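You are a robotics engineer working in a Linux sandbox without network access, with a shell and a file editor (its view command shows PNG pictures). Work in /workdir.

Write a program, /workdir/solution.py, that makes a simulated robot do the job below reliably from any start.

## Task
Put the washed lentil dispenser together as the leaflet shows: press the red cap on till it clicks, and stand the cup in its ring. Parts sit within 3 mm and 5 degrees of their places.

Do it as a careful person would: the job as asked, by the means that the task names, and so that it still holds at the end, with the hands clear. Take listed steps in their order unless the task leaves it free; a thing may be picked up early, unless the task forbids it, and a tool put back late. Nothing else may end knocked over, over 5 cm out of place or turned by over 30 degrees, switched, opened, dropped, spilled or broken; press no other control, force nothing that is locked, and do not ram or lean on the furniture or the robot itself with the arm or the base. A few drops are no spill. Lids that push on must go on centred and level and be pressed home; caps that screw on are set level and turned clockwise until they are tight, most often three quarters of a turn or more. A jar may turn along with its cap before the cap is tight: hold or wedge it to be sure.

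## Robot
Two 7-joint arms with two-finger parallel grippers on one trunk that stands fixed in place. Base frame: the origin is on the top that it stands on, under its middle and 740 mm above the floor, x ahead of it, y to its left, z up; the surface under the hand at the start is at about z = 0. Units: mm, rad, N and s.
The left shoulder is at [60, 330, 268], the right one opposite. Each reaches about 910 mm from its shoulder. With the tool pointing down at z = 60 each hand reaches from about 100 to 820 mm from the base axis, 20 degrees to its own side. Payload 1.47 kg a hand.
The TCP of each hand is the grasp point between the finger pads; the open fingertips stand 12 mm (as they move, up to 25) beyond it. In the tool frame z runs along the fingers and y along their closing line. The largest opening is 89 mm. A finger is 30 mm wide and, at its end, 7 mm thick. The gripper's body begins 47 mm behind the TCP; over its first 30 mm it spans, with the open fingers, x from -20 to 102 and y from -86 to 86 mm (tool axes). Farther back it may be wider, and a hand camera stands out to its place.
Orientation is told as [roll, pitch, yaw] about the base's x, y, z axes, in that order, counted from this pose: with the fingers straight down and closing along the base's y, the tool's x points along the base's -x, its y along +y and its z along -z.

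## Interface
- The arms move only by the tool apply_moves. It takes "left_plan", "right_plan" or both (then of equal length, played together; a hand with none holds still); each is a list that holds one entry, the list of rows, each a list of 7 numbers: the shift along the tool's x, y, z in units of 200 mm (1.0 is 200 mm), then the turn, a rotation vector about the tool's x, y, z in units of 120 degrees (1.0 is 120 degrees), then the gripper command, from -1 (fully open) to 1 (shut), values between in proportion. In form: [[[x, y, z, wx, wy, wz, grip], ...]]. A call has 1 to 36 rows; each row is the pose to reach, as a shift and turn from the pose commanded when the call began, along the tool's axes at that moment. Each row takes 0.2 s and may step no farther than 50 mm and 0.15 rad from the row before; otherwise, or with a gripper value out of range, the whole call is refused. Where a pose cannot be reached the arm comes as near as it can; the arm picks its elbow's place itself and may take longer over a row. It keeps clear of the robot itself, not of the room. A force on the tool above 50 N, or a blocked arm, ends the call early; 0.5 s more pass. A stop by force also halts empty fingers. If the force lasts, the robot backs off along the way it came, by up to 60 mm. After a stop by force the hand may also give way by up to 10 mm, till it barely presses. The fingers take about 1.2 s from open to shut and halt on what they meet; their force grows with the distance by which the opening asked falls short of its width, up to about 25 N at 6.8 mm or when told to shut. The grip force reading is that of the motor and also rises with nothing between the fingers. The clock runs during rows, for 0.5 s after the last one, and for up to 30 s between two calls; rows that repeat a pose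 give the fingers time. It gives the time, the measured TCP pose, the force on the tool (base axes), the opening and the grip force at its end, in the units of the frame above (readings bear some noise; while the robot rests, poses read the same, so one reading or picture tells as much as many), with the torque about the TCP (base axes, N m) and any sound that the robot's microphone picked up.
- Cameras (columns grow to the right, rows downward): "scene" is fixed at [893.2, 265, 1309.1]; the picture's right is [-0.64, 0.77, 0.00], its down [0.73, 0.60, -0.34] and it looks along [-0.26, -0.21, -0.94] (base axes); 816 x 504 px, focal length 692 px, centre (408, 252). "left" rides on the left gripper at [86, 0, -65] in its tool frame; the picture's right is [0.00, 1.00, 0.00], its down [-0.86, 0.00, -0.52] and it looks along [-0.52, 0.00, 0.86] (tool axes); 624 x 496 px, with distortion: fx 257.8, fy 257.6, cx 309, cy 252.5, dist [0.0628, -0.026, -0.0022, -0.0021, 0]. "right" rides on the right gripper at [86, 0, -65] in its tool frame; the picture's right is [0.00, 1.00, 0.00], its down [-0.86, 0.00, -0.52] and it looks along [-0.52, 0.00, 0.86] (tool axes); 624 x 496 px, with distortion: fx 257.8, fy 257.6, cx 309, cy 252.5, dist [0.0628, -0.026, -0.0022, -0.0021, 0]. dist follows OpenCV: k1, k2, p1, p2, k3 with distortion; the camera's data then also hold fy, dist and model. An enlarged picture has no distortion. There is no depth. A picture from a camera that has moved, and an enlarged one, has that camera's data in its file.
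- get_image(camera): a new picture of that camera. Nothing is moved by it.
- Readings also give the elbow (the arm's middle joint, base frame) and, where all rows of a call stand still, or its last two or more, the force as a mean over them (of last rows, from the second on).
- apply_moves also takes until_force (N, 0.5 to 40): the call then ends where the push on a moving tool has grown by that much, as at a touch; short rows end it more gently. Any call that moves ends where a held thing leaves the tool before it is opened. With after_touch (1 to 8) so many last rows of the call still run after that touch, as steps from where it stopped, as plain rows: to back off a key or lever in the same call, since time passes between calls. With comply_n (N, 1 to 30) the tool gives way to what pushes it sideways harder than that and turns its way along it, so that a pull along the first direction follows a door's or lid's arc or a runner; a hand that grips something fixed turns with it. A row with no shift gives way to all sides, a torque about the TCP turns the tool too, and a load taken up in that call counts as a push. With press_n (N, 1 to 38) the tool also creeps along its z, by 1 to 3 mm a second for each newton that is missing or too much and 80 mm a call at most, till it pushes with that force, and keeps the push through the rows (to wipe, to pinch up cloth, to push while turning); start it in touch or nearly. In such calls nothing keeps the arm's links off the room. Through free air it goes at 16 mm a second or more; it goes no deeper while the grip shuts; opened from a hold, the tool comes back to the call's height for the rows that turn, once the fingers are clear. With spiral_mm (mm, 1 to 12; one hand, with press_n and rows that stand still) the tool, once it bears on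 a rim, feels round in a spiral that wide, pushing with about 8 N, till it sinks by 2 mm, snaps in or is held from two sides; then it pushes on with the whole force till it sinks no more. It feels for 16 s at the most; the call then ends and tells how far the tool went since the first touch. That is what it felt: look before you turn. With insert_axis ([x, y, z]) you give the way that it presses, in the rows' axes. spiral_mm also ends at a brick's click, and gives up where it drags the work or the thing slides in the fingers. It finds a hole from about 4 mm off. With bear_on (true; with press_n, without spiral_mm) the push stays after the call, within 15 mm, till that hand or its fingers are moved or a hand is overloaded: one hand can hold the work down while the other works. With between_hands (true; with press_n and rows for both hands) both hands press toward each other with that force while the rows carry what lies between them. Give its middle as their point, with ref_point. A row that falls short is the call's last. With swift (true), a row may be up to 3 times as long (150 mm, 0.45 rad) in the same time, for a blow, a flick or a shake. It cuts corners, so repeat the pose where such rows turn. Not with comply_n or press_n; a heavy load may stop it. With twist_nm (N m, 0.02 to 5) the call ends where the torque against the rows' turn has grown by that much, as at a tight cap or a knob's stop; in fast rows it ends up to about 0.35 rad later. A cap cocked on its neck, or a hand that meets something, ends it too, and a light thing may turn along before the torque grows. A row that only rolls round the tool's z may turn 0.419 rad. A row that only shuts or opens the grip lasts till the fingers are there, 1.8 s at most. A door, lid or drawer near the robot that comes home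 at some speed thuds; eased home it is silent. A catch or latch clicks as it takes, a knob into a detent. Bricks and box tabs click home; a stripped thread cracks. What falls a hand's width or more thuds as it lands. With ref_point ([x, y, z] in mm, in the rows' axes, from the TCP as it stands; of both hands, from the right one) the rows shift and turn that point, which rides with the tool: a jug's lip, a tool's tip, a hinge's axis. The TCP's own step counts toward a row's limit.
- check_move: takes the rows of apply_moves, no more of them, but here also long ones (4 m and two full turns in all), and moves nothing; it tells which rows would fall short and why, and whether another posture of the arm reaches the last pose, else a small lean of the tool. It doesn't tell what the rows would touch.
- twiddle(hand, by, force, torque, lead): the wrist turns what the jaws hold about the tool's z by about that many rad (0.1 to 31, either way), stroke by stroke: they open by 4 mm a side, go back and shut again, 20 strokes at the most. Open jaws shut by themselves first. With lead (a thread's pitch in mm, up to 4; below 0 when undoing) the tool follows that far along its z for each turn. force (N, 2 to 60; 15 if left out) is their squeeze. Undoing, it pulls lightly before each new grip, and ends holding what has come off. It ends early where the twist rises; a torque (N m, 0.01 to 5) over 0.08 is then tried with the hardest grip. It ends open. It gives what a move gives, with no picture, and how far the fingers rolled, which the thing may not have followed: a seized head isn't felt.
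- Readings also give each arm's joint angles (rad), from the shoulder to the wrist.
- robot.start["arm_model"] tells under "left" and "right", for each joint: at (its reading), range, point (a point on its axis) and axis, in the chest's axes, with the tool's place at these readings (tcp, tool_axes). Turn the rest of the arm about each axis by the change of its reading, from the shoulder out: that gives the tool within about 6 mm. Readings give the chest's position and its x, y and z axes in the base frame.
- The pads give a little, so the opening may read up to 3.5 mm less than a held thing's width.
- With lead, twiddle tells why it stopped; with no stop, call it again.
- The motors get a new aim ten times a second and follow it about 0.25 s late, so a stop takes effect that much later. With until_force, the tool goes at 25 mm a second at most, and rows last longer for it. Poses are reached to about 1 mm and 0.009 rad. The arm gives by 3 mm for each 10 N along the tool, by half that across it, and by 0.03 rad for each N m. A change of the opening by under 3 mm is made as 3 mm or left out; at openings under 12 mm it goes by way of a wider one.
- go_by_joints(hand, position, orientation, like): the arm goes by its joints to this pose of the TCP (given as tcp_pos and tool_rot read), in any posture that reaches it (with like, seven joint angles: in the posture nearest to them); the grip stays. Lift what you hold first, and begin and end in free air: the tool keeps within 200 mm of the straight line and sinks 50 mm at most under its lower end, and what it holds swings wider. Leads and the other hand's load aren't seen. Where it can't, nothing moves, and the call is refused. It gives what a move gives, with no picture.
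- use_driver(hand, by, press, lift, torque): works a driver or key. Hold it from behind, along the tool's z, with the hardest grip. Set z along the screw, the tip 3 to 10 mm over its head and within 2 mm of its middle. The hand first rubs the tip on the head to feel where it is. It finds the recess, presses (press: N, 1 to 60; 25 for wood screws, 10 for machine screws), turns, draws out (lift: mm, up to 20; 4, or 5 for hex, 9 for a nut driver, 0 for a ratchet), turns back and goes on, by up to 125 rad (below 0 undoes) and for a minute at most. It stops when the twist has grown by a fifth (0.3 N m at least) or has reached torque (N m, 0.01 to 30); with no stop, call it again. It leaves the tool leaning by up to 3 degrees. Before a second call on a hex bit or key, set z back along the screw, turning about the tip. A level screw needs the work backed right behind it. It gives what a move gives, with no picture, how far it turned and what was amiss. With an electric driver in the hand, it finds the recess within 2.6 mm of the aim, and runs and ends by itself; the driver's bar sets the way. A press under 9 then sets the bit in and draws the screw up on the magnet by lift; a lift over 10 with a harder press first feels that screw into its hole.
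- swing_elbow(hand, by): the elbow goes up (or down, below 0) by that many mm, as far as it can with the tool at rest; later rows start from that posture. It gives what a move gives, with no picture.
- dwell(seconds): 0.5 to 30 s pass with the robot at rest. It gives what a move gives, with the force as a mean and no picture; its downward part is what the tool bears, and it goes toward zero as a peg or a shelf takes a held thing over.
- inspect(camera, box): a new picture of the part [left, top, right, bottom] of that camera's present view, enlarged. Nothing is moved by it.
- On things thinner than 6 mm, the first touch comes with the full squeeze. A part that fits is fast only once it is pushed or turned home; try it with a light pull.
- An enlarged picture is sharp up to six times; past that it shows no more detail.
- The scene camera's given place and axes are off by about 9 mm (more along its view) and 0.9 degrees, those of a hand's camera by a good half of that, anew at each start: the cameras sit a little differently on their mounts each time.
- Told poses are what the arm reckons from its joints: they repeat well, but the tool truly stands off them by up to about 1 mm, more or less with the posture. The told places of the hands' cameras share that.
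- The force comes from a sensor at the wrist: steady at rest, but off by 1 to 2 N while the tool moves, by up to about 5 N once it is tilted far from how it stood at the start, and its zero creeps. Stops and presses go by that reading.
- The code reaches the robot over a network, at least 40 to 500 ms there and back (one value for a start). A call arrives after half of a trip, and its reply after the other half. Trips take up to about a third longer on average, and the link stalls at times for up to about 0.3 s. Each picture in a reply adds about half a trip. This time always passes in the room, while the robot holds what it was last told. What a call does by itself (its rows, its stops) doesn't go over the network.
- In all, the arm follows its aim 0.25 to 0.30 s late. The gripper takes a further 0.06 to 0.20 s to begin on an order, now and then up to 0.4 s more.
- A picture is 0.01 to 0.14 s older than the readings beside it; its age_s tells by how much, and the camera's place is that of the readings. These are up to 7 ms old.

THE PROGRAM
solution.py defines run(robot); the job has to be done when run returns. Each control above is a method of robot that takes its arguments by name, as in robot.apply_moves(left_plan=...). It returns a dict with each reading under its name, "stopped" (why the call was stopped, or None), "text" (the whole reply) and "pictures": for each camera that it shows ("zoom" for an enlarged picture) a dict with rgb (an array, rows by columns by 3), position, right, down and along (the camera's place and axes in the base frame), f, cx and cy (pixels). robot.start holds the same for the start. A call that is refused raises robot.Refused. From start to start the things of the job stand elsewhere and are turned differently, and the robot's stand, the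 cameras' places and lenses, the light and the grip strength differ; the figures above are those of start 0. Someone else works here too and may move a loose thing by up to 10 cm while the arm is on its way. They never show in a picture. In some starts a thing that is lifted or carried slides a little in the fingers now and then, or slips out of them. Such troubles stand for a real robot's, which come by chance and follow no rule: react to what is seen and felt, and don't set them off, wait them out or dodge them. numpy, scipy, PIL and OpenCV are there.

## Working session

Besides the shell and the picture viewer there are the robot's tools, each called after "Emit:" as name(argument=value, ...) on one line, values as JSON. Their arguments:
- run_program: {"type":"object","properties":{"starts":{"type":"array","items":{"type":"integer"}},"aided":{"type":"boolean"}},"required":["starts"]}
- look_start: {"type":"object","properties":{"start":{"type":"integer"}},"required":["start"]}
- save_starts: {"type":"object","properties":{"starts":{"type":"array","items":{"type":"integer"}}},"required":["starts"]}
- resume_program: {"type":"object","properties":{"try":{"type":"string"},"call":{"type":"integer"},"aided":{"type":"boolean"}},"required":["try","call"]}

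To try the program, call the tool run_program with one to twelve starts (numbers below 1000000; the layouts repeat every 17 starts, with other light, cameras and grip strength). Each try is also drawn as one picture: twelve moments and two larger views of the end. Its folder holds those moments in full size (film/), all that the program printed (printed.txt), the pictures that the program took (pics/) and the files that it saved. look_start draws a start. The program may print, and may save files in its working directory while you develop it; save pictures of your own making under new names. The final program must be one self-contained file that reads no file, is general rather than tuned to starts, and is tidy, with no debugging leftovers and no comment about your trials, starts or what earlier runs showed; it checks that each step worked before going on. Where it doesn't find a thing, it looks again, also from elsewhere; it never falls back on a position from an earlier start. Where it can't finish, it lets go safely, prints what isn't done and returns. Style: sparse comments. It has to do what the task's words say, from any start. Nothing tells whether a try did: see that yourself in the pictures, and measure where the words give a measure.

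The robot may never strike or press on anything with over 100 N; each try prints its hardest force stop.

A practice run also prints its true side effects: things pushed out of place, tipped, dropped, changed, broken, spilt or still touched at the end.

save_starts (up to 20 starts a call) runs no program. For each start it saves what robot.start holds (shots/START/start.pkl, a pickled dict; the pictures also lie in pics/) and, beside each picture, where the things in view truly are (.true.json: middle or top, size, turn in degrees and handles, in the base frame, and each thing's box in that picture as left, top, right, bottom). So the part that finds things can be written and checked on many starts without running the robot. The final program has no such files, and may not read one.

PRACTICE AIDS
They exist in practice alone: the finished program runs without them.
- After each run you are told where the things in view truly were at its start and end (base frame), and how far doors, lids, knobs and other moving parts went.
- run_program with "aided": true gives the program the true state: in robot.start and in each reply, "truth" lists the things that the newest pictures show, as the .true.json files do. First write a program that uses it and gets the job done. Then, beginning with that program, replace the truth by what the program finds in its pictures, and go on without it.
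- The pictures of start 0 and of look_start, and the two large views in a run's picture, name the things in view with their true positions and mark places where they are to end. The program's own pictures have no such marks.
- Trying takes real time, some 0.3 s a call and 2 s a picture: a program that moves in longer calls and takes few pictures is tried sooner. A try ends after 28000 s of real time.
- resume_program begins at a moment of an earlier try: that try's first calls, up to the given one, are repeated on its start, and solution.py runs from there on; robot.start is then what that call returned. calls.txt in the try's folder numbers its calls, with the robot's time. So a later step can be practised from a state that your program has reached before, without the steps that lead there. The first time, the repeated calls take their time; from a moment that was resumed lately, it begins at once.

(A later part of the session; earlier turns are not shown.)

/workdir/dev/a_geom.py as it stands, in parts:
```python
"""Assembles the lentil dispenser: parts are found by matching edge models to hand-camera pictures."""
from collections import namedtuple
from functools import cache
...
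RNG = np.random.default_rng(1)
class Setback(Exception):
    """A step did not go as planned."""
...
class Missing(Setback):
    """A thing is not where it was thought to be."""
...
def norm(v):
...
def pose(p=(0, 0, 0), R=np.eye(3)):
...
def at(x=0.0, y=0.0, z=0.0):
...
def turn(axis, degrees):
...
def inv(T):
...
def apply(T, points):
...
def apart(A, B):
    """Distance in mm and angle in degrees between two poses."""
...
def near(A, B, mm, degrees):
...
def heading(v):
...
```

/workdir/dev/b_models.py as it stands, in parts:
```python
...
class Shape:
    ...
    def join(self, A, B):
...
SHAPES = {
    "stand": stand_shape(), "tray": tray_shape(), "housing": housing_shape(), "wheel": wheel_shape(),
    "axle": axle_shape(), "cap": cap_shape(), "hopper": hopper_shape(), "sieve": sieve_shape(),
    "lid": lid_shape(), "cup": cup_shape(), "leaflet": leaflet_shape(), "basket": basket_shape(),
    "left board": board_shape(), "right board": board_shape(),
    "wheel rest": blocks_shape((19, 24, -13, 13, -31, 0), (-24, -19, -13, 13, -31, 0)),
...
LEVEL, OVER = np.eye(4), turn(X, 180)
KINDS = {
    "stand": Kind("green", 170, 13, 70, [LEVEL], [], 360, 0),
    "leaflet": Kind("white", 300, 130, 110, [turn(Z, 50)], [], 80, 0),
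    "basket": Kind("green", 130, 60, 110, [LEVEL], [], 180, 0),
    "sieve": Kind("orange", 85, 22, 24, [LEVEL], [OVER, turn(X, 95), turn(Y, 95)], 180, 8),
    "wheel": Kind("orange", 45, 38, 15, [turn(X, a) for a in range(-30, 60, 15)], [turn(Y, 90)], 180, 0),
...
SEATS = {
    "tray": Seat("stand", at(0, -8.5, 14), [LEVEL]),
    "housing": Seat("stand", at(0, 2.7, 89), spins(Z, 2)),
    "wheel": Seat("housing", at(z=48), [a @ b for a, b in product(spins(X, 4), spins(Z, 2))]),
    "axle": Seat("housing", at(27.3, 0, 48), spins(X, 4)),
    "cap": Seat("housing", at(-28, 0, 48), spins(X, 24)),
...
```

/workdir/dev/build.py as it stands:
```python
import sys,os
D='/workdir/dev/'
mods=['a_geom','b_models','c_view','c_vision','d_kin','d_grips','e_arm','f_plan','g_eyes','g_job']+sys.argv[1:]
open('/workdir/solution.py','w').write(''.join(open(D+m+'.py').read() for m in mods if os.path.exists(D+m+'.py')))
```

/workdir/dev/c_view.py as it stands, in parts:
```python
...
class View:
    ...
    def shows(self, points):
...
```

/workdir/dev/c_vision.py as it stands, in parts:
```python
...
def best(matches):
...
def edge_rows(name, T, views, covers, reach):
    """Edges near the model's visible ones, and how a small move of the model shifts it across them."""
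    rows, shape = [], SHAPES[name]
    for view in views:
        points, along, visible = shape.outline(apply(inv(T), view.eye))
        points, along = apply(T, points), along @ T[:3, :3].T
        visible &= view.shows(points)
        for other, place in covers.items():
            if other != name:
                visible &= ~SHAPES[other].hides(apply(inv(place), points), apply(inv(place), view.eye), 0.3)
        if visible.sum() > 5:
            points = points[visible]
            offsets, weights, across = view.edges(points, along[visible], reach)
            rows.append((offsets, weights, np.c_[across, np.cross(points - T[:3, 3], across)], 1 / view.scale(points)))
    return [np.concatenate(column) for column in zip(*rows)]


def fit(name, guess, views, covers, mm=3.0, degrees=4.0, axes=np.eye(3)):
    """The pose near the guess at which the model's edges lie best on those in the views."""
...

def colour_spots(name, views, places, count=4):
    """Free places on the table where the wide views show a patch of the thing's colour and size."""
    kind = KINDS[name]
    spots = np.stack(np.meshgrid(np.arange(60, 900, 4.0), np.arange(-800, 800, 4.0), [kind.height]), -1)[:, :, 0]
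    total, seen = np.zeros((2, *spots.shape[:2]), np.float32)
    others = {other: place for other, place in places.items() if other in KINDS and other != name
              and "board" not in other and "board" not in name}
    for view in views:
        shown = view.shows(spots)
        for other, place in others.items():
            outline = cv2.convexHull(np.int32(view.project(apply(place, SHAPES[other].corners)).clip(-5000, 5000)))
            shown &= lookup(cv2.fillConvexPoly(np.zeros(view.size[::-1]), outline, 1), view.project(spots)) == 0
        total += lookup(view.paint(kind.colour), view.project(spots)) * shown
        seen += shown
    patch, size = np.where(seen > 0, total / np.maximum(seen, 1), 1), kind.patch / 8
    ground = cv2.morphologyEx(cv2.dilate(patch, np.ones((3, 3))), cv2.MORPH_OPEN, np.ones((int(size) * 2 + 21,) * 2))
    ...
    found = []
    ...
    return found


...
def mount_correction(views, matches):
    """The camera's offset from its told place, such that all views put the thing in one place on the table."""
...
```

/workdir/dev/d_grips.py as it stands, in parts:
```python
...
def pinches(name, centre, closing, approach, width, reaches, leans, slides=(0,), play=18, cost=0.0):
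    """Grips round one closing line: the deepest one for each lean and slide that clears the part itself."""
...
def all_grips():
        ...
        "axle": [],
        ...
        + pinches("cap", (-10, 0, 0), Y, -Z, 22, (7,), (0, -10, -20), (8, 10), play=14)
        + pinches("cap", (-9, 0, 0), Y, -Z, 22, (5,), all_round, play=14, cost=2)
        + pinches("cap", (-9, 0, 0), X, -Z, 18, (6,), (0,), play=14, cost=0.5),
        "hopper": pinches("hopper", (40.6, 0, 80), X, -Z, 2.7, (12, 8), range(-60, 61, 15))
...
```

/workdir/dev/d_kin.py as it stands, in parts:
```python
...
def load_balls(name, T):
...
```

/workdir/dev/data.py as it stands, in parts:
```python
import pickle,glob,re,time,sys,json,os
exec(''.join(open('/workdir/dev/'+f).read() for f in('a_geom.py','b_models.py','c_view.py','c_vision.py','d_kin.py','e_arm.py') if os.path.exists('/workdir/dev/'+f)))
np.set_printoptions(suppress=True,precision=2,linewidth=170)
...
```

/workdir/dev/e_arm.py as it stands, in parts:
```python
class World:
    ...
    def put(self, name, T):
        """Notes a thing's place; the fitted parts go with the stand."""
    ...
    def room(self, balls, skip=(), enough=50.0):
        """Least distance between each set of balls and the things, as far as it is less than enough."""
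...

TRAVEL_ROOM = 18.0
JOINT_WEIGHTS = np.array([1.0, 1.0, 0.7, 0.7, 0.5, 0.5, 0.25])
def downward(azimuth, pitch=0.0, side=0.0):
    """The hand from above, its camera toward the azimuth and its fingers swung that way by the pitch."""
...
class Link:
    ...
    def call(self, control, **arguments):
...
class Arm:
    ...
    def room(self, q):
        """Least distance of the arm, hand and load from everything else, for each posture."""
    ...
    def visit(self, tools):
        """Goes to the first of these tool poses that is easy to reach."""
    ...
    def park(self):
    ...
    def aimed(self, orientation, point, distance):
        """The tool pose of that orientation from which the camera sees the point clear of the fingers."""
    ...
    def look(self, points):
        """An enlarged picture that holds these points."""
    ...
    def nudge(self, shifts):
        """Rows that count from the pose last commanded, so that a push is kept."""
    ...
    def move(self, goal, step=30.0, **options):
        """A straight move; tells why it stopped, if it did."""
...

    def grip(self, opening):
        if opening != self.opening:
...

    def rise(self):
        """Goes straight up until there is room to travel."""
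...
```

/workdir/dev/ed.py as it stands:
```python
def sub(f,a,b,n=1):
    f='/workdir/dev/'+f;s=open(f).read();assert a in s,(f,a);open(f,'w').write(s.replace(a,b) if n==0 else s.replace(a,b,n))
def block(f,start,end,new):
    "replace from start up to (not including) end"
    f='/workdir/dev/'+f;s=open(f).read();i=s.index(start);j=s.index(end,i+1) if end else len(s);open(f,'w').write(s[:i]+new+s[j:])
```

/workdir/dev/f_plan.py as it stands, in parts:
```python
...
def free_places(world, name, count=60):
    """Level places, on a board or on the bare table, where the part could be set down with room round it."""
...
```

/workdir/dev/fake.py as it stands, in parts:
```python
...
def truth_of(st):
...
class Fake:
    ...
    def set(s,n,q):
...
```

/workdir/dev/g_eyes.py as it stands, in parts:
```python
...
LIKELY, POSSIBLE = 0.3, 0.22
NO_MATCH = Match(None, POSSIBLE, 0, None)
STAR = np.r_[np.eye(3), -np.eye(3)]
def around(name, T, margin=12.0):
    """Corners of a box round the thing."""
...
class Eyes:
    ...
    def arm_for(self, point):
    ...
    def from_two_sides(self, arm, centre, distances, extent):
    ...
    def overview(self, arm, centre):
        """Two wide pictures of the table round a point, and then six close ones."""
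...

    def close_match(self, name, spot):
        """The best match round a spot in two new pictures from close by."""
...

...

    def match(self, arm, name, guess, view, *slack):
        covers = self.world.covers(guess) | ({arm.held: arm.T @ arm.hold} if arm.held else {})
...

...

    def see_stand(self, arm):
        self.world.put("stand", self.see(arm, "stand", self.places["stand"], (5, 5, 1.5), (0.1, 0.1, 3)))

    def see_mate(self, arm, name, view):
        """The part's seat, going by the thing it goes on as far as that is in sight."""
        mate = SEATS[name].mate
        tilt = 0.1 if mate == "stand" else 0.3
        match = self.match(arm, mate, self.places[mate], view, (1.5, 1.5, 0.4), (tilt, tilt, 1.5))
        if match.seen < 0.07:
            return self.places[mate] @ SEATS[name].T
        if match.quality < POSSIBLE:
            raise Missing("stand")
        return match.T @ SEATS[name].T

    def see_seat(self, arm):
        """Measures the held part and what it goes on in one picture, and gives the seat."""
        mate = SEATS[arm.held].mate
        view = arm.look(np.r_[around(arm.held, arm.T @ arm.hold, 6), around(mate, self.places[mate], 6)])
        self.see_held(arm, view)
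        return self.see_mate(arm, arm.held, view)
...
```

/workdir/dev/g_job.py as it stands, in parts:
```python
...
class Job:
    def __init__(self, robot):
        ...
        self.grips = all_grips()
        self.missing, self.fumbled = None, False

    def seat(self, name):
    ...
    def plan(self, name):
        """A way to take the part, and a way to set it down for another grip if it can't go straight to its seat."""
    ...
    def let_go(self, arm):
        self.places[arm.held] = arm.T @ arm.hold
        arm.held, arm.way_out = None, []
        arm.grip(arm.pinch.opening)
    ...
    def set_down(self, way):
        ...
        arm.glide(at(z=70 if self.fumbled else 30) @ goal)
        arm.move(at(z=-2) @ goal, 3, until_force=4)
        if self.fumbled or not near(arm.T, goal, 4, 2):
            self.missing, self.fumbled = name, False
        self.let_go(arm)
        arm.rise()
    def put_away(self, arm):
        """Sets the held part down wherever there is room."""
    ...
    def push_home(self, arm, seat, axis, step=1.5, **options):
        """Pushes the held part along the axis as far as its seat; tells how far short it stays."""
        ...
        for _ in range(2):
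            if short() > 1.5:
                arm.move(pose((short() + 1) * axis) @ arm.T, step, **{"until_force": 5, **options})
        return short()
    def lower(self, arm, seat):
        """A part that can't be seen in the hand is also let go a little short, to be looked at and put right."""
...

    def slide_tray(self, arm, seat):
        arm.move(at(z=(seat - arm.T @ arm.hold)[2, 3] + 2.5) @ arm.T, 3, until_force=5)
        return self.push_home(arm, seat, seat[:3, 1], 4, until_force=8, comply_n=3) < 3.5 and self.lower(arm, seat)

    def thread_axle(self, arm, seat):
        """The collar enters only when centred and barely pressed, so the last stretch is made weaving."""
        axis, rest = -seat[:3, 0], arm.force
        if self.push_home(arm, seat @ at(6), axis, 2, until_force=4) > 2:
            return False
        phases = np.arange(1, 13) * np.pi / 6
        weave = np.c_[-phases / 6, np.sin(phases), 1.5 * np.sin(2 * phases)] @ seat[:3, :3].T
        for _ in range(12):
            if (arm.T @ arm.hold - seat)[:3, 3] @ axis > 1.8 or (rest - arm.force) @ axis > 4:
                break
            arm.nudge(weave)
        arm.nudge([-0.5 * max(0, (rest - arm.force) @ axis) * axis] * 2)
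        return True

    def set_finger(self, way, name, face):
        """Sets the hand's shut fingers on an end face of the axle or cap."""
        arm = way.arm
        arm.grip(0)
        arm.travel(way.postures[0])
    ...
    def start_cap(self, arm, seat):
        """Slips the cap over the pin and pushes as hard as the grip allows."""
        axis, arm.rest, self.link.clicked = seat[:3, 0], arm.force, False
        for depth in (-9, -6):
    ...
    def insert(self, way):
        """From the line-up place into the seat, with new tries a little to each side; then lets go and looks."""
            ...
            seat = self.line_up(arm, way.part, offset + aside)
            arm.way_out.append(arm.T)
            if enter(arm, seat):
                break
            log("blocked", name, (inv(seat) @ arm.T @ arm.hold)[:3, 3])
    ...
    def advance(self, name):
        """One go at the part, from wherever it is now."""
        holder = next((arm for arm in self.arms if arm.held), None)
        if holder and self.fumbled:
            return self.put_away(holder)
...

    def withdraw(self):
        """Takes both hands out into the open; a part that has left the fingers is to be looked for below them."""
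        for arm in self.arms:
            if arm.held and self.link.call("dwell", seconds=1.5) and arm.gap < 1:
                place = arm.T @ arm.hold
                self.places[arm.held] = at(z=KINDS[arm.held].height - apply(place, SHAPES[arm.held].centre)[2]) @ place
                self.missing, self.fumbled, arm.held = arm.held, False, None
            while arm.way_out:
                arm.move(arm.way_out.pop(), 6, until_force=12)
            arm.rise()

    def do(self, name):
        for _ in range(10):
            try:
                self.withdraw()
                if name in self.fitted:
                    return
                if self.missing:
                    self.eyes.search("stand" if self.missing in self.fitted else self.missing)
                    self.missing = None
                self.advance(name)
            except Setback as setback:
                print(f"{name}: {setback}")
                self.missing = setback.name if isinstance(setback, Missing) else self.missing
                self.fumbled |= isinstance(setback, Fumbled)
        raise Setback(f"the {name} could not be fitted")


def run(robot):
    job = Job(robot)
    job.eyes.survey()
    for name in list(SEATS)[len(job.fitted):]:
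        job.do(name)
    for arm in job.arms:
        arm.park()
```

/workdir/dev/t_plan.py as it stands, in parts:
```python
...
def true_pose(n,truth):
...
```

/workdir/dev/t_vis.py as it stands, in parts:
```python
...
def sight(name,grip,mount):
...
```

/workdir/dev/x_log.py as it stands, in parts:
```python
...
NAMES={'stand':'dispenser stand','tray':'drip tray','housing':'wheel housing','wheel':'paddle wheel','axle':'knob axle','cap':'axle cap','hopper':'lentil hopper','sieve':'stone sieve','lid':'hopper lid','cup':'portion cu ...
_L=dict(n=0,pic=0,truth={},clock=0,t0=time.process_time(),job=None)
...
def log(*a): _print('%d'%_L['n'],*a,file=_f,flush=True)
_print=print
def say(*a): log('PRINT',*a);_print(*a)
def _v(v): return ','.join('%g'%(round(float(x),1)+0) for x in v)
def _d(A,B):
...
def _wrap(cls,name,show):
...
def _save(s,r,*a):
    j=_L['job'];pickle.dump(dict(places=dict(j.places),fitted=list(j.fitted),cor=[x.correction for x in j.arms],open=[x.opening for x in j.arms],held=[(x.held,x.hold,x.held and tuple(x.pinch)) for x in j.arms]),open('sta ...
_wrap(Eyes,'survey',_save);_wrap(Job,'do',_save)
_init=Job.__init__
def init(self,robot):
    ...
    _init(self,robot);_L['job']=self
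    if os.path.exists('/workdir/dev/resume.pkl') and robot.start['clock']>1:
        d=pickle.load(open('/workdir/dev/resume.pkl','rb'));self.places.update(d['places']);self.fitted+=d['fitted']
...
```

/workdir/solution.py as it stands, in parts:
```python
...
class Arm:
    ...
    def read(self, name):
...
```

```bash
cd /workdir/dev; cat > /tmp/e2.py <<'E'
import sys;sys.path.insert(0,'/workdir/dev')
from ed import *
block('c_vision.py','    others = {other: place for other, place in places.items() if other in KINDS','    for view in views:\n        shown','''    vivid = kind.colour in ("red", "orange", "blue")
    others = {other: place for other, place in places.items() if other in KINDS and other != name
              and "board" not in other + name and (not vivid or other == "leaflet" or KINDS[other].colour == kind.colour)}
''')
sub('c_vision.py','def colour_spots(name, views, places, count=4):','def colour_spots(name, views, places, count=3):')
block('g_eyes.py','    def close_match(','    def match(self','''    def from_all_round(self, arm, points):
        """Four pictures that hold these points."""
        arm.other.park()
        middle, views = (points.min(0) + points.max(0)) / 2, []
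        for swing, pitch, side in ((0, 40, 0), (100, 0, 0), (0, 5, 22), (-100, 0, 0)):
            arm.visit([arm.aimed(downward(arm.azimuth(middle) + swing + extra, pitch + lean, side), middle, distance)
                       for lean in (0, 15) for distance in (330, 380, 430) for extra in (0, 15, -15, -0.3 * swing)])
            views.append(arm.look(points))
        return views

    def best_match(self, name, spot, views, upset=False):
        """The best match round a spot, unless it would stick in something else."""
        match = best_match(name, spot, views, self.world.covers(pose(spot)), upset)
        skip = set(SHAPES) - {"leaflet", "stand"}
        return NO_MATCH if name in SEATS and self.world.room(load_balls(name, match.T), skip) < -10 else match

    def close_match(self, name, spot):
        """The best match round a spot in two new pictures from close by."""
        extent = (SHAPES[name].radius + KINDS[name].span) * STAR
        try:
            views = self.from_two_sides(self.arm_for(spot), spot, (290, 350, 410), extent)
        except NoWay:
            return NO_MATCH
        return best(self.best_match(name, spot, views, upset) for upset in (False, True))

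    def pick_out(self, name, overviews):
        """The best match among the spots of the thing's colour; doubtful ones get a closer look."""
        sure, tried = KINDS[name].sure, []
        spots = [ranked for views in overviews for ranked in enumerate(colour_spots(name, views[:2], self.places))]
        for rank, spot in sorted(spots, key=lambda ranked: ranked[0]):
            views = [view for views in overviews for view in views if view.shows(spot[None])[0]][-4:]
            match = self.best_match(name, spot, views)
            if match.quality > sure:
                return match
            tried.append((match.quality - 0.1 * rank, match, spot))
        found = best([NO_MATCH] + [match for _, match, _ in tried])
        for _, _, spot in sorted(tried, key=lambda one: -one[0])[:3 * (name in SEATS)]:
            if found.quality < sure:
                found = best([found, self.close_match(name, spot)])
        return found

    def search(self, name):
        """Finds a thing anew: at its last place, round that place, then all over the table."""
        last = apply(self.places.get(name, at(480)), SHAPES[name].centre)
        found = self.close_match(name, last) if name in SEATS else NO_MATCH
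        for x, y in (np.clip(last[:2], (420, -400), (560, 400)), (530, 290), (530, -290), (400, 0)):
            if found.quality < KINDS[name].sure - 0.05:
                centre = np.array([x, y, 20.0])
                found = best([found, self.pick_out(name, [self.overview(self.arm_for(centre), centre)])])
        if found.T is None:
            raise Missing(name, "is nowhere to be seen")
        self.world.put(name, found.T)

    def survey(self):
        centres = [np.array([530, 290 * arm.outward, 20.0]) for arm in self.arms]
        overviews = [self.overview(self.arm_for(centre), centre) for centre in centres]
        self.note("stand", best(self.pick_out("stand", [views]) for views in overviews))
        if "stand" not in self.places:
            self.search("stand")
        for arm, views in list(zip(self.arms, overviews))[::-1]:
            self.calibrate(arm)
            for view in views:
                view.T = view.told @ arm.correction
        for name, centre, pitches in (("leaflet", (190, 0, 130), (-15, 0)), ("basket", (305, -590, 80), (10, 20))):
            arm.visit([arm.aimed(downward(azimuth, pitch), centre, distance)
                       for distance in (500, 450) for pitch in pitches for azimuth in (0, -30, 30, 60, -60)])
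            self.note(name, best_match(name, np.array(centre), [arm.look(centre + 270 * STAR)], {}))
        for name in ("sieve", "wheel", "cup", "cap", "tray", "axle", "lid", "housing", "hopper"):
            self.note(name, self.pick_out(name, overviews))
        for arm, views in zip(self.arms, overviews):
            self.note(f"{arm.side} board", self.pick_out(f"{arm.side} board", [views[:2]]))
        for name in {"wheel", "axle", "cap"} & set(self.places):
            T = self.places[name]
            self.places[name + " rest"] = pose(T[:3, 3]) @ turn(Z, heading(T[:3, 0]))

    def note(self, name, match):
        if match.quality > POSSIBLE:
            self.places[name] = match.T

    def calibrate(self, arm):
        """Measures how the hand's camera sits on its mount, from four views of the stand."""
        stand = self.places["stand"]
        views = self.from_all_round(arm, around("stand", stand, 20))
        for mm, degrees in ((11, 2), (3, 1), (1.5, 0.5)):
            matches = [fit("stand", stand, [view], {}, mm, degrees) for view in views]
            correction, stand = mount_correction(views, matches)
            for view in views:
                view.T = view.told @ correction
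        log("calib", *["%.2f %.1f %.1f |" % (m.quality, *apart(m.T, stand)) for m in matches])
        if not all(match.quality > LIKELY and near(match.T, stand, 3, 1) for match in matches):
            raise Setback("the views of the stand disagree")
        arm.correction, self.places["stand"] = correction, stand

    def review(self):
        """Looks the dispenser over, and gives the fitted parts that have left their places."""
        names, gone = ["stand", *self.world.fitted], []
        points = np.concatenate([around(name, self.places[name]) for name in names])
        views = self.from_all_round(self.arm_for(points.mean(0)), points)
        for name in names:
            guess = self.places[name]
            covers = {other: T for other, T in self.world.covers(guess).items() if other not in gone}
            match = fit(name, guess, views, covers, 2, 2)
            log("review", name, "q %.2f seen %.2f" % (match.quality, match.seen), _d(guess, match.T), _d(LEVEL, inv(self.places["stand"]) @ match.T))
            if name == "stand":
                self.world.put(name, match.T)
            elif match.seen > 0.4 and match.quality < 0.18:
                gone.append(name)
        return gone

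''')
block('g_eyes.py','    def see_stand(','    def see_seat(','''    def see_stand(self, arm):
        """Notes the stand's place; a view of little of it only tells whether it has stayed."""
        guess = self.places["stand"]
        match = self.match(arm, "stand", guess, arm.look(around("stand", guess)), (5, 5, 1.5), (0.1, 0.1, 3))
        if match.seen > 0.05 and match.quality < POSSIBLE:
            raise Missing("stand")
        if match.seen > 0.18 or (match.seen > 0.05 and not near(match.T, guess, 4.5, 2)):
            self.world.put("stand", match.T)

    def see_mate(self, arm, name, view):
        """The part's seat, going by the thing it goes on as far as that is in sight."""
        mate = SEATS[name].mate
        tilt = 0.1 if mate == "stand" else 0.3
        match = self.match(arm, mate, self.places[mate], view, (1.5, 1.5, 0.4), (tilt, tilt, 1.5))
        if match.seen > 0.18 and match.quality < POSSIBLE:
            raise Missing(mate)
        return (match.T if match.seen > 0.07 and match.quality > POSSIBLE else self.places[mate]) @ SEATS[name].T

''')
sub('e_arm.py','TRAVEL_ROOM = 18.0','TRAVEL_ROOM = 22.0')
sub('e_arm.py','''    def grip(self, opening):''','''    def relax(self):
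        """Gives way until the hand bears no more than it did in free air."""
        for _ in range(3):
            if norm(self.force - self.rest) > 2.2:
                self.nudge([0.35 * (self.force - self.rest)] * 2)

    def grip(self, opening):''')
sub('g_job.py','self.missing, self.fumbled = None, False','self.surveyed, self.lost, self.fumbled = False, set(), False')
sub('g_job.py','''        self.places[arm.held] = arm.T @ arm.hold
        arm.held, arm.way_out''','''        arm.relax()
        self.places[arm.held] = arm.T @ arm.hold
        arm.held, arm.way_out''')
sub('g_job.py','''        arm.move(at(z=-2) @ goal, 3, until_force=4)
        if self.fumbled or not near(arm.T, goal, 4, 2):
            self.missing, self.fumbled = name, False
''','''        arm.rest = arm.force
        arm.move(at(z=-2) @ goal, 3, until_force=4)
        if self.fumbled or not near(arm.T, goal, 4, 2):
            self.lost.add(name)
        self.fumbled = False
''')
sub('g_job.py','''            if short() > 1.5:
''','''            if short() > 1.5 and (arm.rest - arm.force) @ axis < 3:
''')
block('g_job.py','    def slide_tray(','    def set_finger(','''    def slide_tray(self, arm, seat):
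        arm.move(at(z=(seat - arm.T @ arm.hold)[2, 3] + 2.5) @ arm.T, 3, until_force=5)
        if self.push_home(arm, seat @ at(y=-9), seat[:3, 1], 4, until_force=7, comply_n=3) > 3:
            return False
        short = self.push_home(arm, seat @ at(y=3), seat[:3, 1], 2, until_force=4)
        arm.relax()
        return short < 9 and self.lower(arm, seat)

    def thread_axle(self, arm, seat):
        """The collar enters only when centred and barely pressed, so the last stretch is made weaving."""
        axis = -seat[:3, 0]
        if self.push_home(arm, seat @ at(6), axis, 2, until_force=4) > 2:
            return False
        phases = np.arange(1, 13) * np.pi / 6
        weave = np.c_[-phases / 6, np.sin(phases), 1.5 * np.sin(2 * phases)] @ seat[:3, :3].T
        for _ in range(12):
            if (arm.T @ arm.hold - seat)[:3, 3] @ axis > 1.8 or (arm.rest - arm.force) @ axis > 4:
                break
            arm.nudge(weave)
        return True

''')
sub('g_job.py','axis, arm.rest, self.link.clicked = seat[:3, 0], arm.force, False','axis, self.link.clicked = seat[:3, 0], False')
sub('g_job.py','''            arm.way_out.append(arm.T)
            if enter(arm, seat):''','''            arm.way_out.append(arm.T)
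            arm.rest = arm.force
            if enter(arm, seat):''')
sub('g_job.py','        if holder and self.fumbled:','        if holder and (self.fumbled or holder.held != name):')
block('g_job.py','    def withdraw(',None,'''    def withdraw(self):
        """Takes both hands out into the open; a part that has left the fingers is to be looked for below them."""
        for arm in self.arms:
            if arm.held and self.link.call("dwell", seconds=1.5) and arm.gap < 1:
                place = arm.T @ arm.hold
                self.places[arm.held] = at(z=KINDS[arm.held].height - apply(place, SHAPES[arm.held].centre)[2]) @ place
                self.lost.add(arm.held)
                self.fumbled, arm.held = False, None
            while arm.way_out:
                arm.move(arm.way_out.pop(), 6, until_force=12)
            arm.rise()

    def review(self):
        for name in self.eyes.review():
            self.fitted.remove(name)
            self.lost.add(name)

    def find_lost(self):
        if self.lost & {"stand", *self.fitted}:
            self.eyes.search("stand")
            self.lost -= {"stand", *self.fitted}
            self.review()
        for name in sorted(self.lost):
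            self.eyes.search(name)
            self.lost.remove(name)

    def undone(self):
        return [name for name in SEATS if name not in self.fitted]

    def work(self):
        """Goes from step to step until all is done, or until one step has been begun a dozen times."""
        goes = Counter()
        while goes[len(self.fitted)] < 12:
            goes[len(self.fitted)] += 1
            try:
                self.withdraw()
                if not self.surveyed:
                    self.eyes.survey()
                    self.surveyed = True
                self.find_lost()
                if self.undone():
                    self.advance(self.undone()[0])
                else:
                    self.review()
                    if not self.undone():
                        return
            except Setback as setback:
                print(f"Setback: {setback}.")
                self.lost |= {setback.name} if isinstance(setback, Missing) else set()
                self.fumbled |= isinstance(setback, Fumbled)

    def stand_down(self):
        """Sets down what is still held and takes the hands clear."""
        for arm in self.arms * 2:
            try:
                self.withdraw()
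                if arm.held:
                    self.fumbled = True
                    self.put_away(arm)
                arm.park()
            except Setback as setback:
                print(f"Setback: {setback}.")


def run(robot):
    job = Job(robot)
    job.work()
    job.stand_down()
    print(f"Not fitted: {', '.join(job.undone())}." if job.undone() else "The dispenser is put together.")
''')
sub('a_geom.py','from collections import namedtuple','from collections import Counter, namedtuple')
sub('x_log.py',"_wrap(Job,'do',_save)","_wrap(Job,'confirm',lambda s,r,arm,n:_save(s,r,n))")
sub('x_log.py',"def say(*a): log('PRINT',*a);_print(*a)","def say(*a): log('PRINT',*a);_print(_L['n'],len(_L['job'].fitted),*[str(x)[:90] for x in a])")
sub('d_grips.py','''22, (5,), all_round, play=14, cost=2)''','''22, (5, 2), all_round, (-10, 0, 10), play=14, cost=2)''')
E
python /tmp/e2.py; python build.py x_log; cat > t_upset.py <<'E'
from t_plan import *
# which fallen poses can be brought to the seat
for st in map(int,sys.argv[1:]):
    f=Fake(st);S._L['job']=None;job=Job(f);tr=truth_of(st);w=job.world
    for n in NAMES:
        if NAMES[n] in tr: w.places[n]=true_pose(n,tr)
    for n in SEATS:
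        out=[];old=w.places.get(n)
        for k,att in enumerate(KINDS[n].usual[:1]+KINDS[n].upset):
            r=''
            for i in range(3):
                P=free_places(w,n,1)[0];c=apply(P,SHAPES[n].centre);z0=apply(P,SHAPES[n].corners)[:,2].min()
                T=turn(Z,RNG.uniform(0,360))@att@pose(-SHAPES[n].centre);w.places[n]=at(c[0],c[1],z0-apply(T,SHAPES[n].corners)[:,2].min())@T
                try: a,b=job.plan(n);r+='V' if b else 'D'
                except Missing: r+='-'
            out.append(r)
        print(st,n,*out,flush=True)
        w.places[n]=job.seat(n);w.fitted.append(n)
E
cd /tmp; time python /workdir/dev/t_upset.py 1
```

```text
1 tray DDD ---
1 housing DDD DDD DDD ---
1 wheel DDD VVV
1 axle DDD ---
1 cap DDD DDD ---
1 hopper DDD DDD DDD ---
1 sieve DDD --- --- DDD
1 lid DDD --- ---
Still running in the background as job /tmp/bash_jobs.1000/e1b2a40a5dd1 (pid 5884).
```

```bash
kill -- -$(cat /tmp/bash_jobs.1000/e1b2a40a5dd1/pid); cd /workdir/dev; python - <<'E'
from ed import *
sub('d_grips.py','''        + pinches("cap", (-9, 0, 0), X''','''        + pinches("cap", (-5, 0, 0), Y, -Z, 22, (2,), (40, 45, 50), play=14, cost=2.5)
        + pinches("cap", (-9, 0, 0), X''')
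E
python build.py x_log; rm -f resume.pkl; cat > /tmp/mon.sh <<'E'
while true; do echo $(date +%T) $(free -m | awk '/Mem/{print $3}') $(ps -eo rss,pcpu,cmd | grep -i python | grep -v grep | awk '{printf "%d/%d ", $1/1000,$2}'); sleep 60; done > /tmp/mon.txt
E
nohup bash /tmp/mon.sh >/dev/null 2>&1 &
python -c "import ast;ast.parse(open('/workdir/solution.py').read())"; python -m pyflakes /workdir/solution.py 2>&1 | head
```

```text
python3.13: No module named pyflakes
```

Emit:
run_program(starts=[17,21,22,23,24,27], aided=true)

```text
start 17: the program ran to its end; ended at 990 s after 746 calls; force stops 0; side effects: none; picture: runs/036_start17/film.png
truly, at the start (base frame, mm): dispenser stand middle [485.0, -23.0, 52.0], turned 115.0 degrees; drip tray middle [606.0, -351.0, 20.0], turned -104.0 degrees; wheel housing middle [453.0, 195.0, 49.0], turned 87.0 degrees; paddle wheel middle [460.0, 295.0, 39.0], turned -3.0 degrees; knob axle middle [543.0, 268.0, 28.0], turned 88.0 degrees; lentil hopper middle [373.0, -331.0, 54.0], turned -80.0 degrees; stone sieve middle [394.0, -216.0, 20.0], turned -84.0 degrees; hopper lid middle [586.0, -237.0, 24.0], turned 89.0 degrees; portion cup middle [655.0, 170.0, 34.0], turned -6.0 degrees; axle cap middle [582.0, 179.0, 20.0], turned 178.0 degrees; dispenser leaflet middle [194.0, 27.0, 133.0], turned 82.0 degrees; wheel board middle [528.0, 271.0, 20.0], turned 87.0 degrees; hopper board middle [525.0, -306.0, 5.0], turned 89.0 degrees
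truly, at the end (base frame, mm): dispenser stand middle [485.0, -23.0, 52.0], turned 115.0 degrees; drip tray middle [492.0, -19.0, 25.0], turned 115.0 degrees; wheel housing middle [482.0, -24.0, 129.0], turned 114.0 degrees; paddle wheel middle [482.0, -25.0, 137.0], turned -156.0 degrees; knob axle middle [480.0, -20.0, 136.0], turned -154.0 degrees; lentil hopper middle [482.0, -25.0, 205.0], turned -66.0 degrees; stone sieve middle [482.0, -26.0, 244.0], turned -66.0 degrees; hopper lid middle [482.0, -26.0, 263.0], turned 24.0 degrees; portion cup middle [504.0, -14.0, 43.0], turned 115.0 degrees; axle cap middle [497.0, -59.0, 136.0], turned 22.0 degrees; hopper board middle [525.0, -306.0, 5.0], turned 89.0 degrees; wheel board middle [525.0, 271.0, 20.0], turned 87.0 degrees; teal t-shirt middle [287.0, -604.0, 40.0], its own corners (two of the hem, then the upper outer ends) [[226.0, -630.0, 5.0], [277.0, -583.0, 5.0], [394.0, -616.0, 5.0], [311.0, -644.0, 5.0]], the middle of its top edge [303.0, -623.0, 83.0], 17% lying open; clothes basket middle [305.0, -592.0, 45.0], turned 90.0 degrees
113 0 Setback: the tray is not home.
653 8 Setback: the cup does not go in.
744 9 The dispenser is put together.
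calls 744 clock 989.6 cpu 155

start 21: the program ran to its end; ended at 1552 s after 1198 calls; force stops 0; side effects: none; picture: runs/036_start21/film.png
truly, at the start (base frame, mm): dispenser stand middle [548.0, -44.0, 52.0], turned 66.0 degrees; drip tray middle [555.0, -513.0, 19.0], turned -46.0 degrees; wheel housing middle [463.0, 149.0, 49.0], turned 89.0 degrees; paddle wheel middle [465.0, 249.0, 39.0], turned -1.0 degrees; knob axle middle [549.0, 225.0, 28.0], turned 92.0 degrees; lentil hopper middle [392.0, -452.0, 53.0], turned -76.0 degrees; stone sieve middle [428.0, -299.0, 20.0], turned -144.0 degrees; hopper lid middle [663.0, -252.0, 24.0], turned -87.0 degrees; portion cup middle [522.0, 352.0, 34.0], turned -109.0 degrees; axle cap middle [592.0, 138.0, 20.0], turned 180.0 degrees; wheel board middle [534.0, 228.0, 20.0], turned 89.0 degrees; dispenser leaflet middle [208.0, -33.0, 133.0], turned 93.0 degrees
truly, at the end (base frame, mm): dispenser stand middle [548.0, -44.0, 52.0], turned 66.0 degrees; drip tray middle [556.0, -49.0, 25.0], turned 65.0 degrees; wheel housing middle [546.0, -44.0, 129.0], turned 66.0 degrees; paddle wheel middle [545.0, -44.0, 137.0], turned -24.0 degrees; knob axle middle [547.0, -39.0, 137.0], turned -25.0 degrees; lentil hopper middle [546.0, -45.0, 205.0], turned 66.0 degrees; hopper lid middle [546.0, -45.0, 263.0], turned -114.0 degrees; portion cup middle [343.0, 75.0, 18.0], turned 72.0 degrees; axle cap middle [530.0, -78.0, 136.0], turned 156.0 degrees; hopper board middle [549.0, -373.0, 5.0], turned 90.0 degrees; wheel board middle [534.0, 228.0, 20.0], turned 89.0 degrees
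103 0 Setback: the tray cannot be made out in the hand.
151 0 Setback: the right hand fell short: stopped in row 6 (right hand): the held thing left the
301 1 Setback: the right arm was stopped: stopped (right hand): the held thing left the tool; th
330 1 Setback: the housing is not where it should be.
620 4 Setback: no free way for the left arm.
630 4 Setback: no free way for the left arm.
641 4 Setback: no free way for the left arm.
689 5 Setback: no free way for the left arm.
950 8 Setback: the right hand fell short: stopped in row 2 (right hand): the held thing left the
1008 8 Setback: the right hand fell short: stopped in row 5 (right hand): the held thing left the
1133 8 Setback: the right hand fell short: stopped in row 4 (right hand): the held thing left the
1166 8 Setback: the right arm was stopped: stopped (right hand): the held thing left the tool; th
1197 8 Setback: the cup lies so that no grip takes it to its seat.
1198 8 Not fitted: cup.
calls 1198 clock 1552.0 cpu 270

start 22: the program ran to its end; ended at 1243 s after 888 calls; force stops 0; side effects: none; picture: runs/036_start22/film.png
truly, at the start (base frame, mm): dispenser stand middle [482.0, 11.0, 52.0], turned 87.0 degrees; drip tray middle [652.0, -218.0, 20.0], turned 18.0 degrees; wheel housing middle [448.0, 182.0, 49.0], turned 92.0 degrees; paddle wheel middle [445.0, 282.0, 39.0], turned 2.0 degrees; knob axle middle [530.0, 262.0, 28.0], turned 95.0 degrees; lentil hopper middle [373.0, -375.0, 53.0], turned 132.0 degrees; stone sieve middle [401.0, -143.0, 18.0], turned 149.0 degrees; hopper lid middle [654.0, -73.0, 15.0], turned -3.0 degrees; portion cup middle [456.0, 344.0, 34.0], turned 90.0 degrees; axle cap middle [578.0, 177.0, 20.0], turned -177.0 degrees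; dispenser leaflet middle [183.0, -12.0, 133.0], turned 92.0 degrees; wheel board middle [515.0, 264.0, 20.0], turned 92.0 degrees; hopper board middle [528.0, -284.0, 5.0], turned 92.0 degrees
truly, at the end (base frame, mm): dispenser stand middle [482.0, 11.0, 52.0], turned 87.0 degrees; drip tray middle [491.0, 11.0, 25.0], turned 87.0 degrees; wheel housing middle [479.0, 11.0, 129.0], turned 87.0 degrees; paddle wheel middle [479.0, 11.0, 137.0], turned -3.0 degrees; knob axle middle [479.0, 17.0, 136.0], turned -4.0 degrees; lentil hopper middle [479.0, 11.0, 205.0], turned -93.0 degrees; hopper lid middle [478.0, 10.0, 263.0], turned -93.0 degrees; portion cup middle [456.0, -316.0, 34.0], turned -171.0 degrees; axle cap middle [477.0, -25.0, 136.0], turned 178.0 degrees; wheel board middle [515.0, 264.0, 20.0], turned 92.0 degrees; hopper board middle [528.0, -284.0, 5.0], turned 92.0 degrees; teal t-shirt middle [287.0, -604.0, 40.0], its own corners (two of the hem, then the upper outer ends) [[226.0, -630.0, 5.0], [277.0, -583.0, 5.0], [393.0, -616.0, 5.0], [311.0, -644.0, 5.0]], the middle of its top edge [302.0, -623.0, 83.0], 17% lying open
888 8 Not fitted: cup.
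calls 888 clock 1243.4 cpu 303

start 23: the program ran to its end; ended at 1244 s after 953 calls; force stops 0; side effects: none; picture: runs/036_start23/film.png
truly, at the start (base frame, mm): dispenser stand middle [392.0, -36.0, 52.0], turned -138.0 degrees; drip tray middle [596.0, -463.0, 19.0], turned 3.0 degrees; wheel housing middle [409.0, 183.0, 49.0], turned 88.0 degrees; paddle wheel middle [413.0, 283.0, 39.0], turned -2.0 degrees; knob axle middle [497.0, 258.0, 28.0], turned 90.0 degrees; lentil hopper middle [414.0, -398.0, 55.0], turned 91.0 degrees; stone sieve middle [389.0, -285.0, 20.0], turned -3.0 degrees; hopper lid middle [631.0, -258.0, 24.0], turned 83.0 degrees; portion cup middle [585.0, 312.0, 34.0], turned 83.0 degrees; axle cap middle [538.0, 169.0, 20.0], turned 179.0 degrees; wheel board middle [482.0, 260.0, 20.0], turned 88.0 degrees; hopper board middle [488.0, -322.0, 5.0], turned 91.0 degrees; dispenser leaflet middle [162.0, -26.0, 133.0], turned 91.0 degrees
truly, at the end (base frame, mm): dispenser stand middle [392.0, -36.0, 52.0], turned -138.0 degrees; drip tray middle [383.0, -26.0, 25.0], turned -138.0 degrees; wheel housing middle [394.0, -38.0, 129.0], turned 43.0 degrees; paddle wheel middle [394.0, -38.0, 137.0], turned 133.0 degrees; knob axle middle [389.0, -43.0, 136.0], turned 132.0 degrees; lentil hopper middle [393.0, -39.0, 205.0], turned -137.0 degrees; stone sieve middle [393.0, -39.0, 244.0], turned 43.0 degrees; hopper lid middle [392.0, -39.0, 263.0], turned 133.0 degrees; portion cup middle [479.0, -154.0, 18.0], turned -173.0 degrees; axle cap middle [420.0, -13.0, 136.0], turned 133.0 degrees; hopper board middle [488.0, -322.0, 5.0], turned 91.0 degrees; wheel board middle [482.0, 260.0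, 20.0], turned 88.0 degrees
564 8 Setback: the cup is not where it should be.
721 8 Setback: the cup is not home.
768 8 Setback: the cup is not home.
880 8 Setback: the cup does not go in.
889 8 Setback: the right hand fell short: stopped in row 3 (right hand): the held thing left the
921 8 Setback: the cup lies so that no grip takes it to its seat.
928 8 Setback: the cup lies so that no grip takes it to its seat.
934 8 Setback: the cup lies so that no grip takes it to its seat.
940 8 Setback: the cup lies so that no grip takes it to its seat.
946 8 Setback: the cup lies so that no grip takes it to its seat.
952 8 Setback: the cup lies so that no grip takes it to its seat.
953 8 Not fitted: cup.
calls 953 clock 1243.8 cpu 324

start 24: the program ran to its end; ended at 588 s after 197 calls; force stops 0; side effects: disp drip is still touched; picture: runs/036_start24/film.png
truly, at the start (base frame, mm): dispenser stand middle [512.0, -75.0, 52.0], turned -143.0 degrees; drip tray middle [579.0, -462.0, 20.0], turned -94.0 degrees; wheel housing middle [445.0, 130.0, 49.0], turned 91.0 degrees; paddle wheel middle [445.0, 230.0, 39.0], turned 1.0 degrees; knob axle middle [529.0, 209.0, 28.0], turned 92.0 degrees; lentil hopper middle [445.0, -417.0, 55.0], turned 7.0 degrees; stone sieve middle [401.0, -270.0, 19.0], turned -46.0 degrees; hopper lid middle [619.0, -335.0, 24.0], turned 100.0 degrees; portion cup middle [669.0, 366.0, 22.0], turned 168.0 degrees; axle cap middle [574.0, 122.0, 20.0], turned -179.0 degrees; dispenser leaflet middle [203.0, -44.0, 133.0], turned 90.0 degrees; hopper board middle [543.0, -366.0, 5.0], turned 89.0 degrees; wheel board middle [514.0, 211.0, 20.0], turned 91.0 degrees
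truly, at the end (base frame, mm): dispenser stand middle [512.0, -76.0, 52.0], turned -143.0 degrees; drip tray middle [462.0, -7.0, 137.0], turned -143.0 degrees; wheel housing middle [445.0, 130.0, 49.0], turned 91.0 degrees; paddle wheel middle [445.0, 230.0, 39.0], turned 1.0 degrees; knob axle middle [529.0, 209.0, 28.0], turned 92.0 degrees; lentil hopper middle [445.0, -417.0, 55.0], turned 7.0 degrees; stone sieve middle [401.0, -270.0, 19.0], turned -46.0 degrees; hopper lid middle [619.0, -335.0, 24.0], turned 100.0 degrees; portion cup middle [669.0, 366.0, 22.0], turned 168.0 degrees; axle cap middle [574.0, 122.0, 20.0], turned -179.0 degrees; dispenser leaflet middle [203.0, -44.0, 133.0], turned 90.0 degrees; wheel board middle [514.0, 211.0, 20.0], turned 91.0 degrees; hopper board middle [543.0, -366.0, 5.0], turned 89.0 degrees
180 0 Setback: the tray does not go in.
183 0 Setback: there is no room to set the tray down.
184 0 Setback: there is no room to set the tray down.
185 0 Setback: there is no room to set the tray down.
186 0 Setback: there is no room to set the tray down.
187 0 Setback: there is no room to set the tray down.
188 0 Setback: there is no room to set the tray down.
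189 0 Setback: there is no room to set the tray down.
190 0 Setback: there is no room to set the tray down.
191 0 Setback: there is no room to set the tray down.
192 0 Setback: there is no room to set the tray down.
193 0 Setback: there is no room to set the tray down.
194 0 Setback: there is no room to set the tray down.
196 0 Setback: there is no room to set the tray down.
197 0 Not fitted: tray, housing, wheel, axle, cap, hopper, sieve, lid, cup.
calls 197 clock 587.5 cpu 329

start 27: the program ran to its end; ended at 1648 s after 1246 calls; force stops 0; side effects: none; picture: runs/036_start27/film.png
truly, at the start (base frame, mm): dispenser stand middle [471.0, 47.0, 52.0], turned 19.0 degrees; drip tray middle [653.0, -345.0, 20.0], turned -162.0 degrees; wheel housing middle [455.0, 240.0, 49.0], turned 90.0 degrees; paddle wheel middle [456.0, 340.0, 39.0], turned 0.0 degrees; knob axle middle [540.0, 318.0, 28.0], turned 91.0 degrees; lentil hopper middle [368.0, -327.0, 52.0], turned 24.0 degrees; stone sieve middle [568.0, -185.0, 20.0], turned 163.0 degrees; hopper lid middle [637.0, -25.0, 15.0], turned 167.0 degrees; portion cup middle [663.0, 138.0, 24.0], turned 7.0 degrees; axle cap middle [584.0, 231.0, 20.0], turned -180.0 degrees; hopper board middle [532.0, -260.0, 5.0], turned 93.0 degrees; dispenser leaflet middle [194.0, -13.0, 133.0], turned 90.0 degrees; wheel board middle [525.0, 320.0, 20.0], turned 90.0 degrees
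truly, at the end (base frame, mm): dispenser stand middle [472.0, 46.0, 52.0], turned 19.0 degrees; drip tray middle [478.0, 30.0, 25.0], turned 19.0 degrees; wheel housing middle [470.0, 48.0, 129.0], turned 19.0 degrees; paddle wheel middle [471.0, 48.0, 137.0], turned -72.0 degrees; knob axle middle [476.0, 50.0, 136.0], turned -72.0 degrees; lentil hopper middle [470.0, 48.0, 205.0], turned 19.0 degrees; stone sieve middle [470.0, 48.0, 244.0], turned -161.0 degrees; hopper lid middle [470.0, 47.0, 263.0], turned 19.0 degrees; portion cup middle [496.0, -209.0, 34.0], turned 137.0 degrees; axle cap middle [436.0, 36.0, 136.0], turned 109.0 degrees; teal t-shirt middle [287.0, -554.0, 40.0], its own corners (two of the hem, then the upper outer ends) [[226.0, -580.0, 5.0], [277.0, -533.0, 5.0], [393.0, -566.0, 5.0], [311.0, -594.0, 5.0]], the middle of its top edge [302.0, -573.0, 83.0], 17% lying open; clothes basket middle [305.0, -542.0, 45.0], turned 90.0 degrees; wheel board middle [523.0, 320.0, 20.0], turned 90.0 degrees; hopper board middle [532.0, -260.0, 5.0], turned 93.0 degrees
619 8 Setback: the cup does not go in.
766 8 Setback: the cup does not go in.
877 8 Setback: the cup is not home.
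971 8 Setback: the cup does not go in.
1231 8 Setback: the cup does not go in.
1245 8 Not fitted: cup.
calls 1245 clock 1648.0 cpu 226
```

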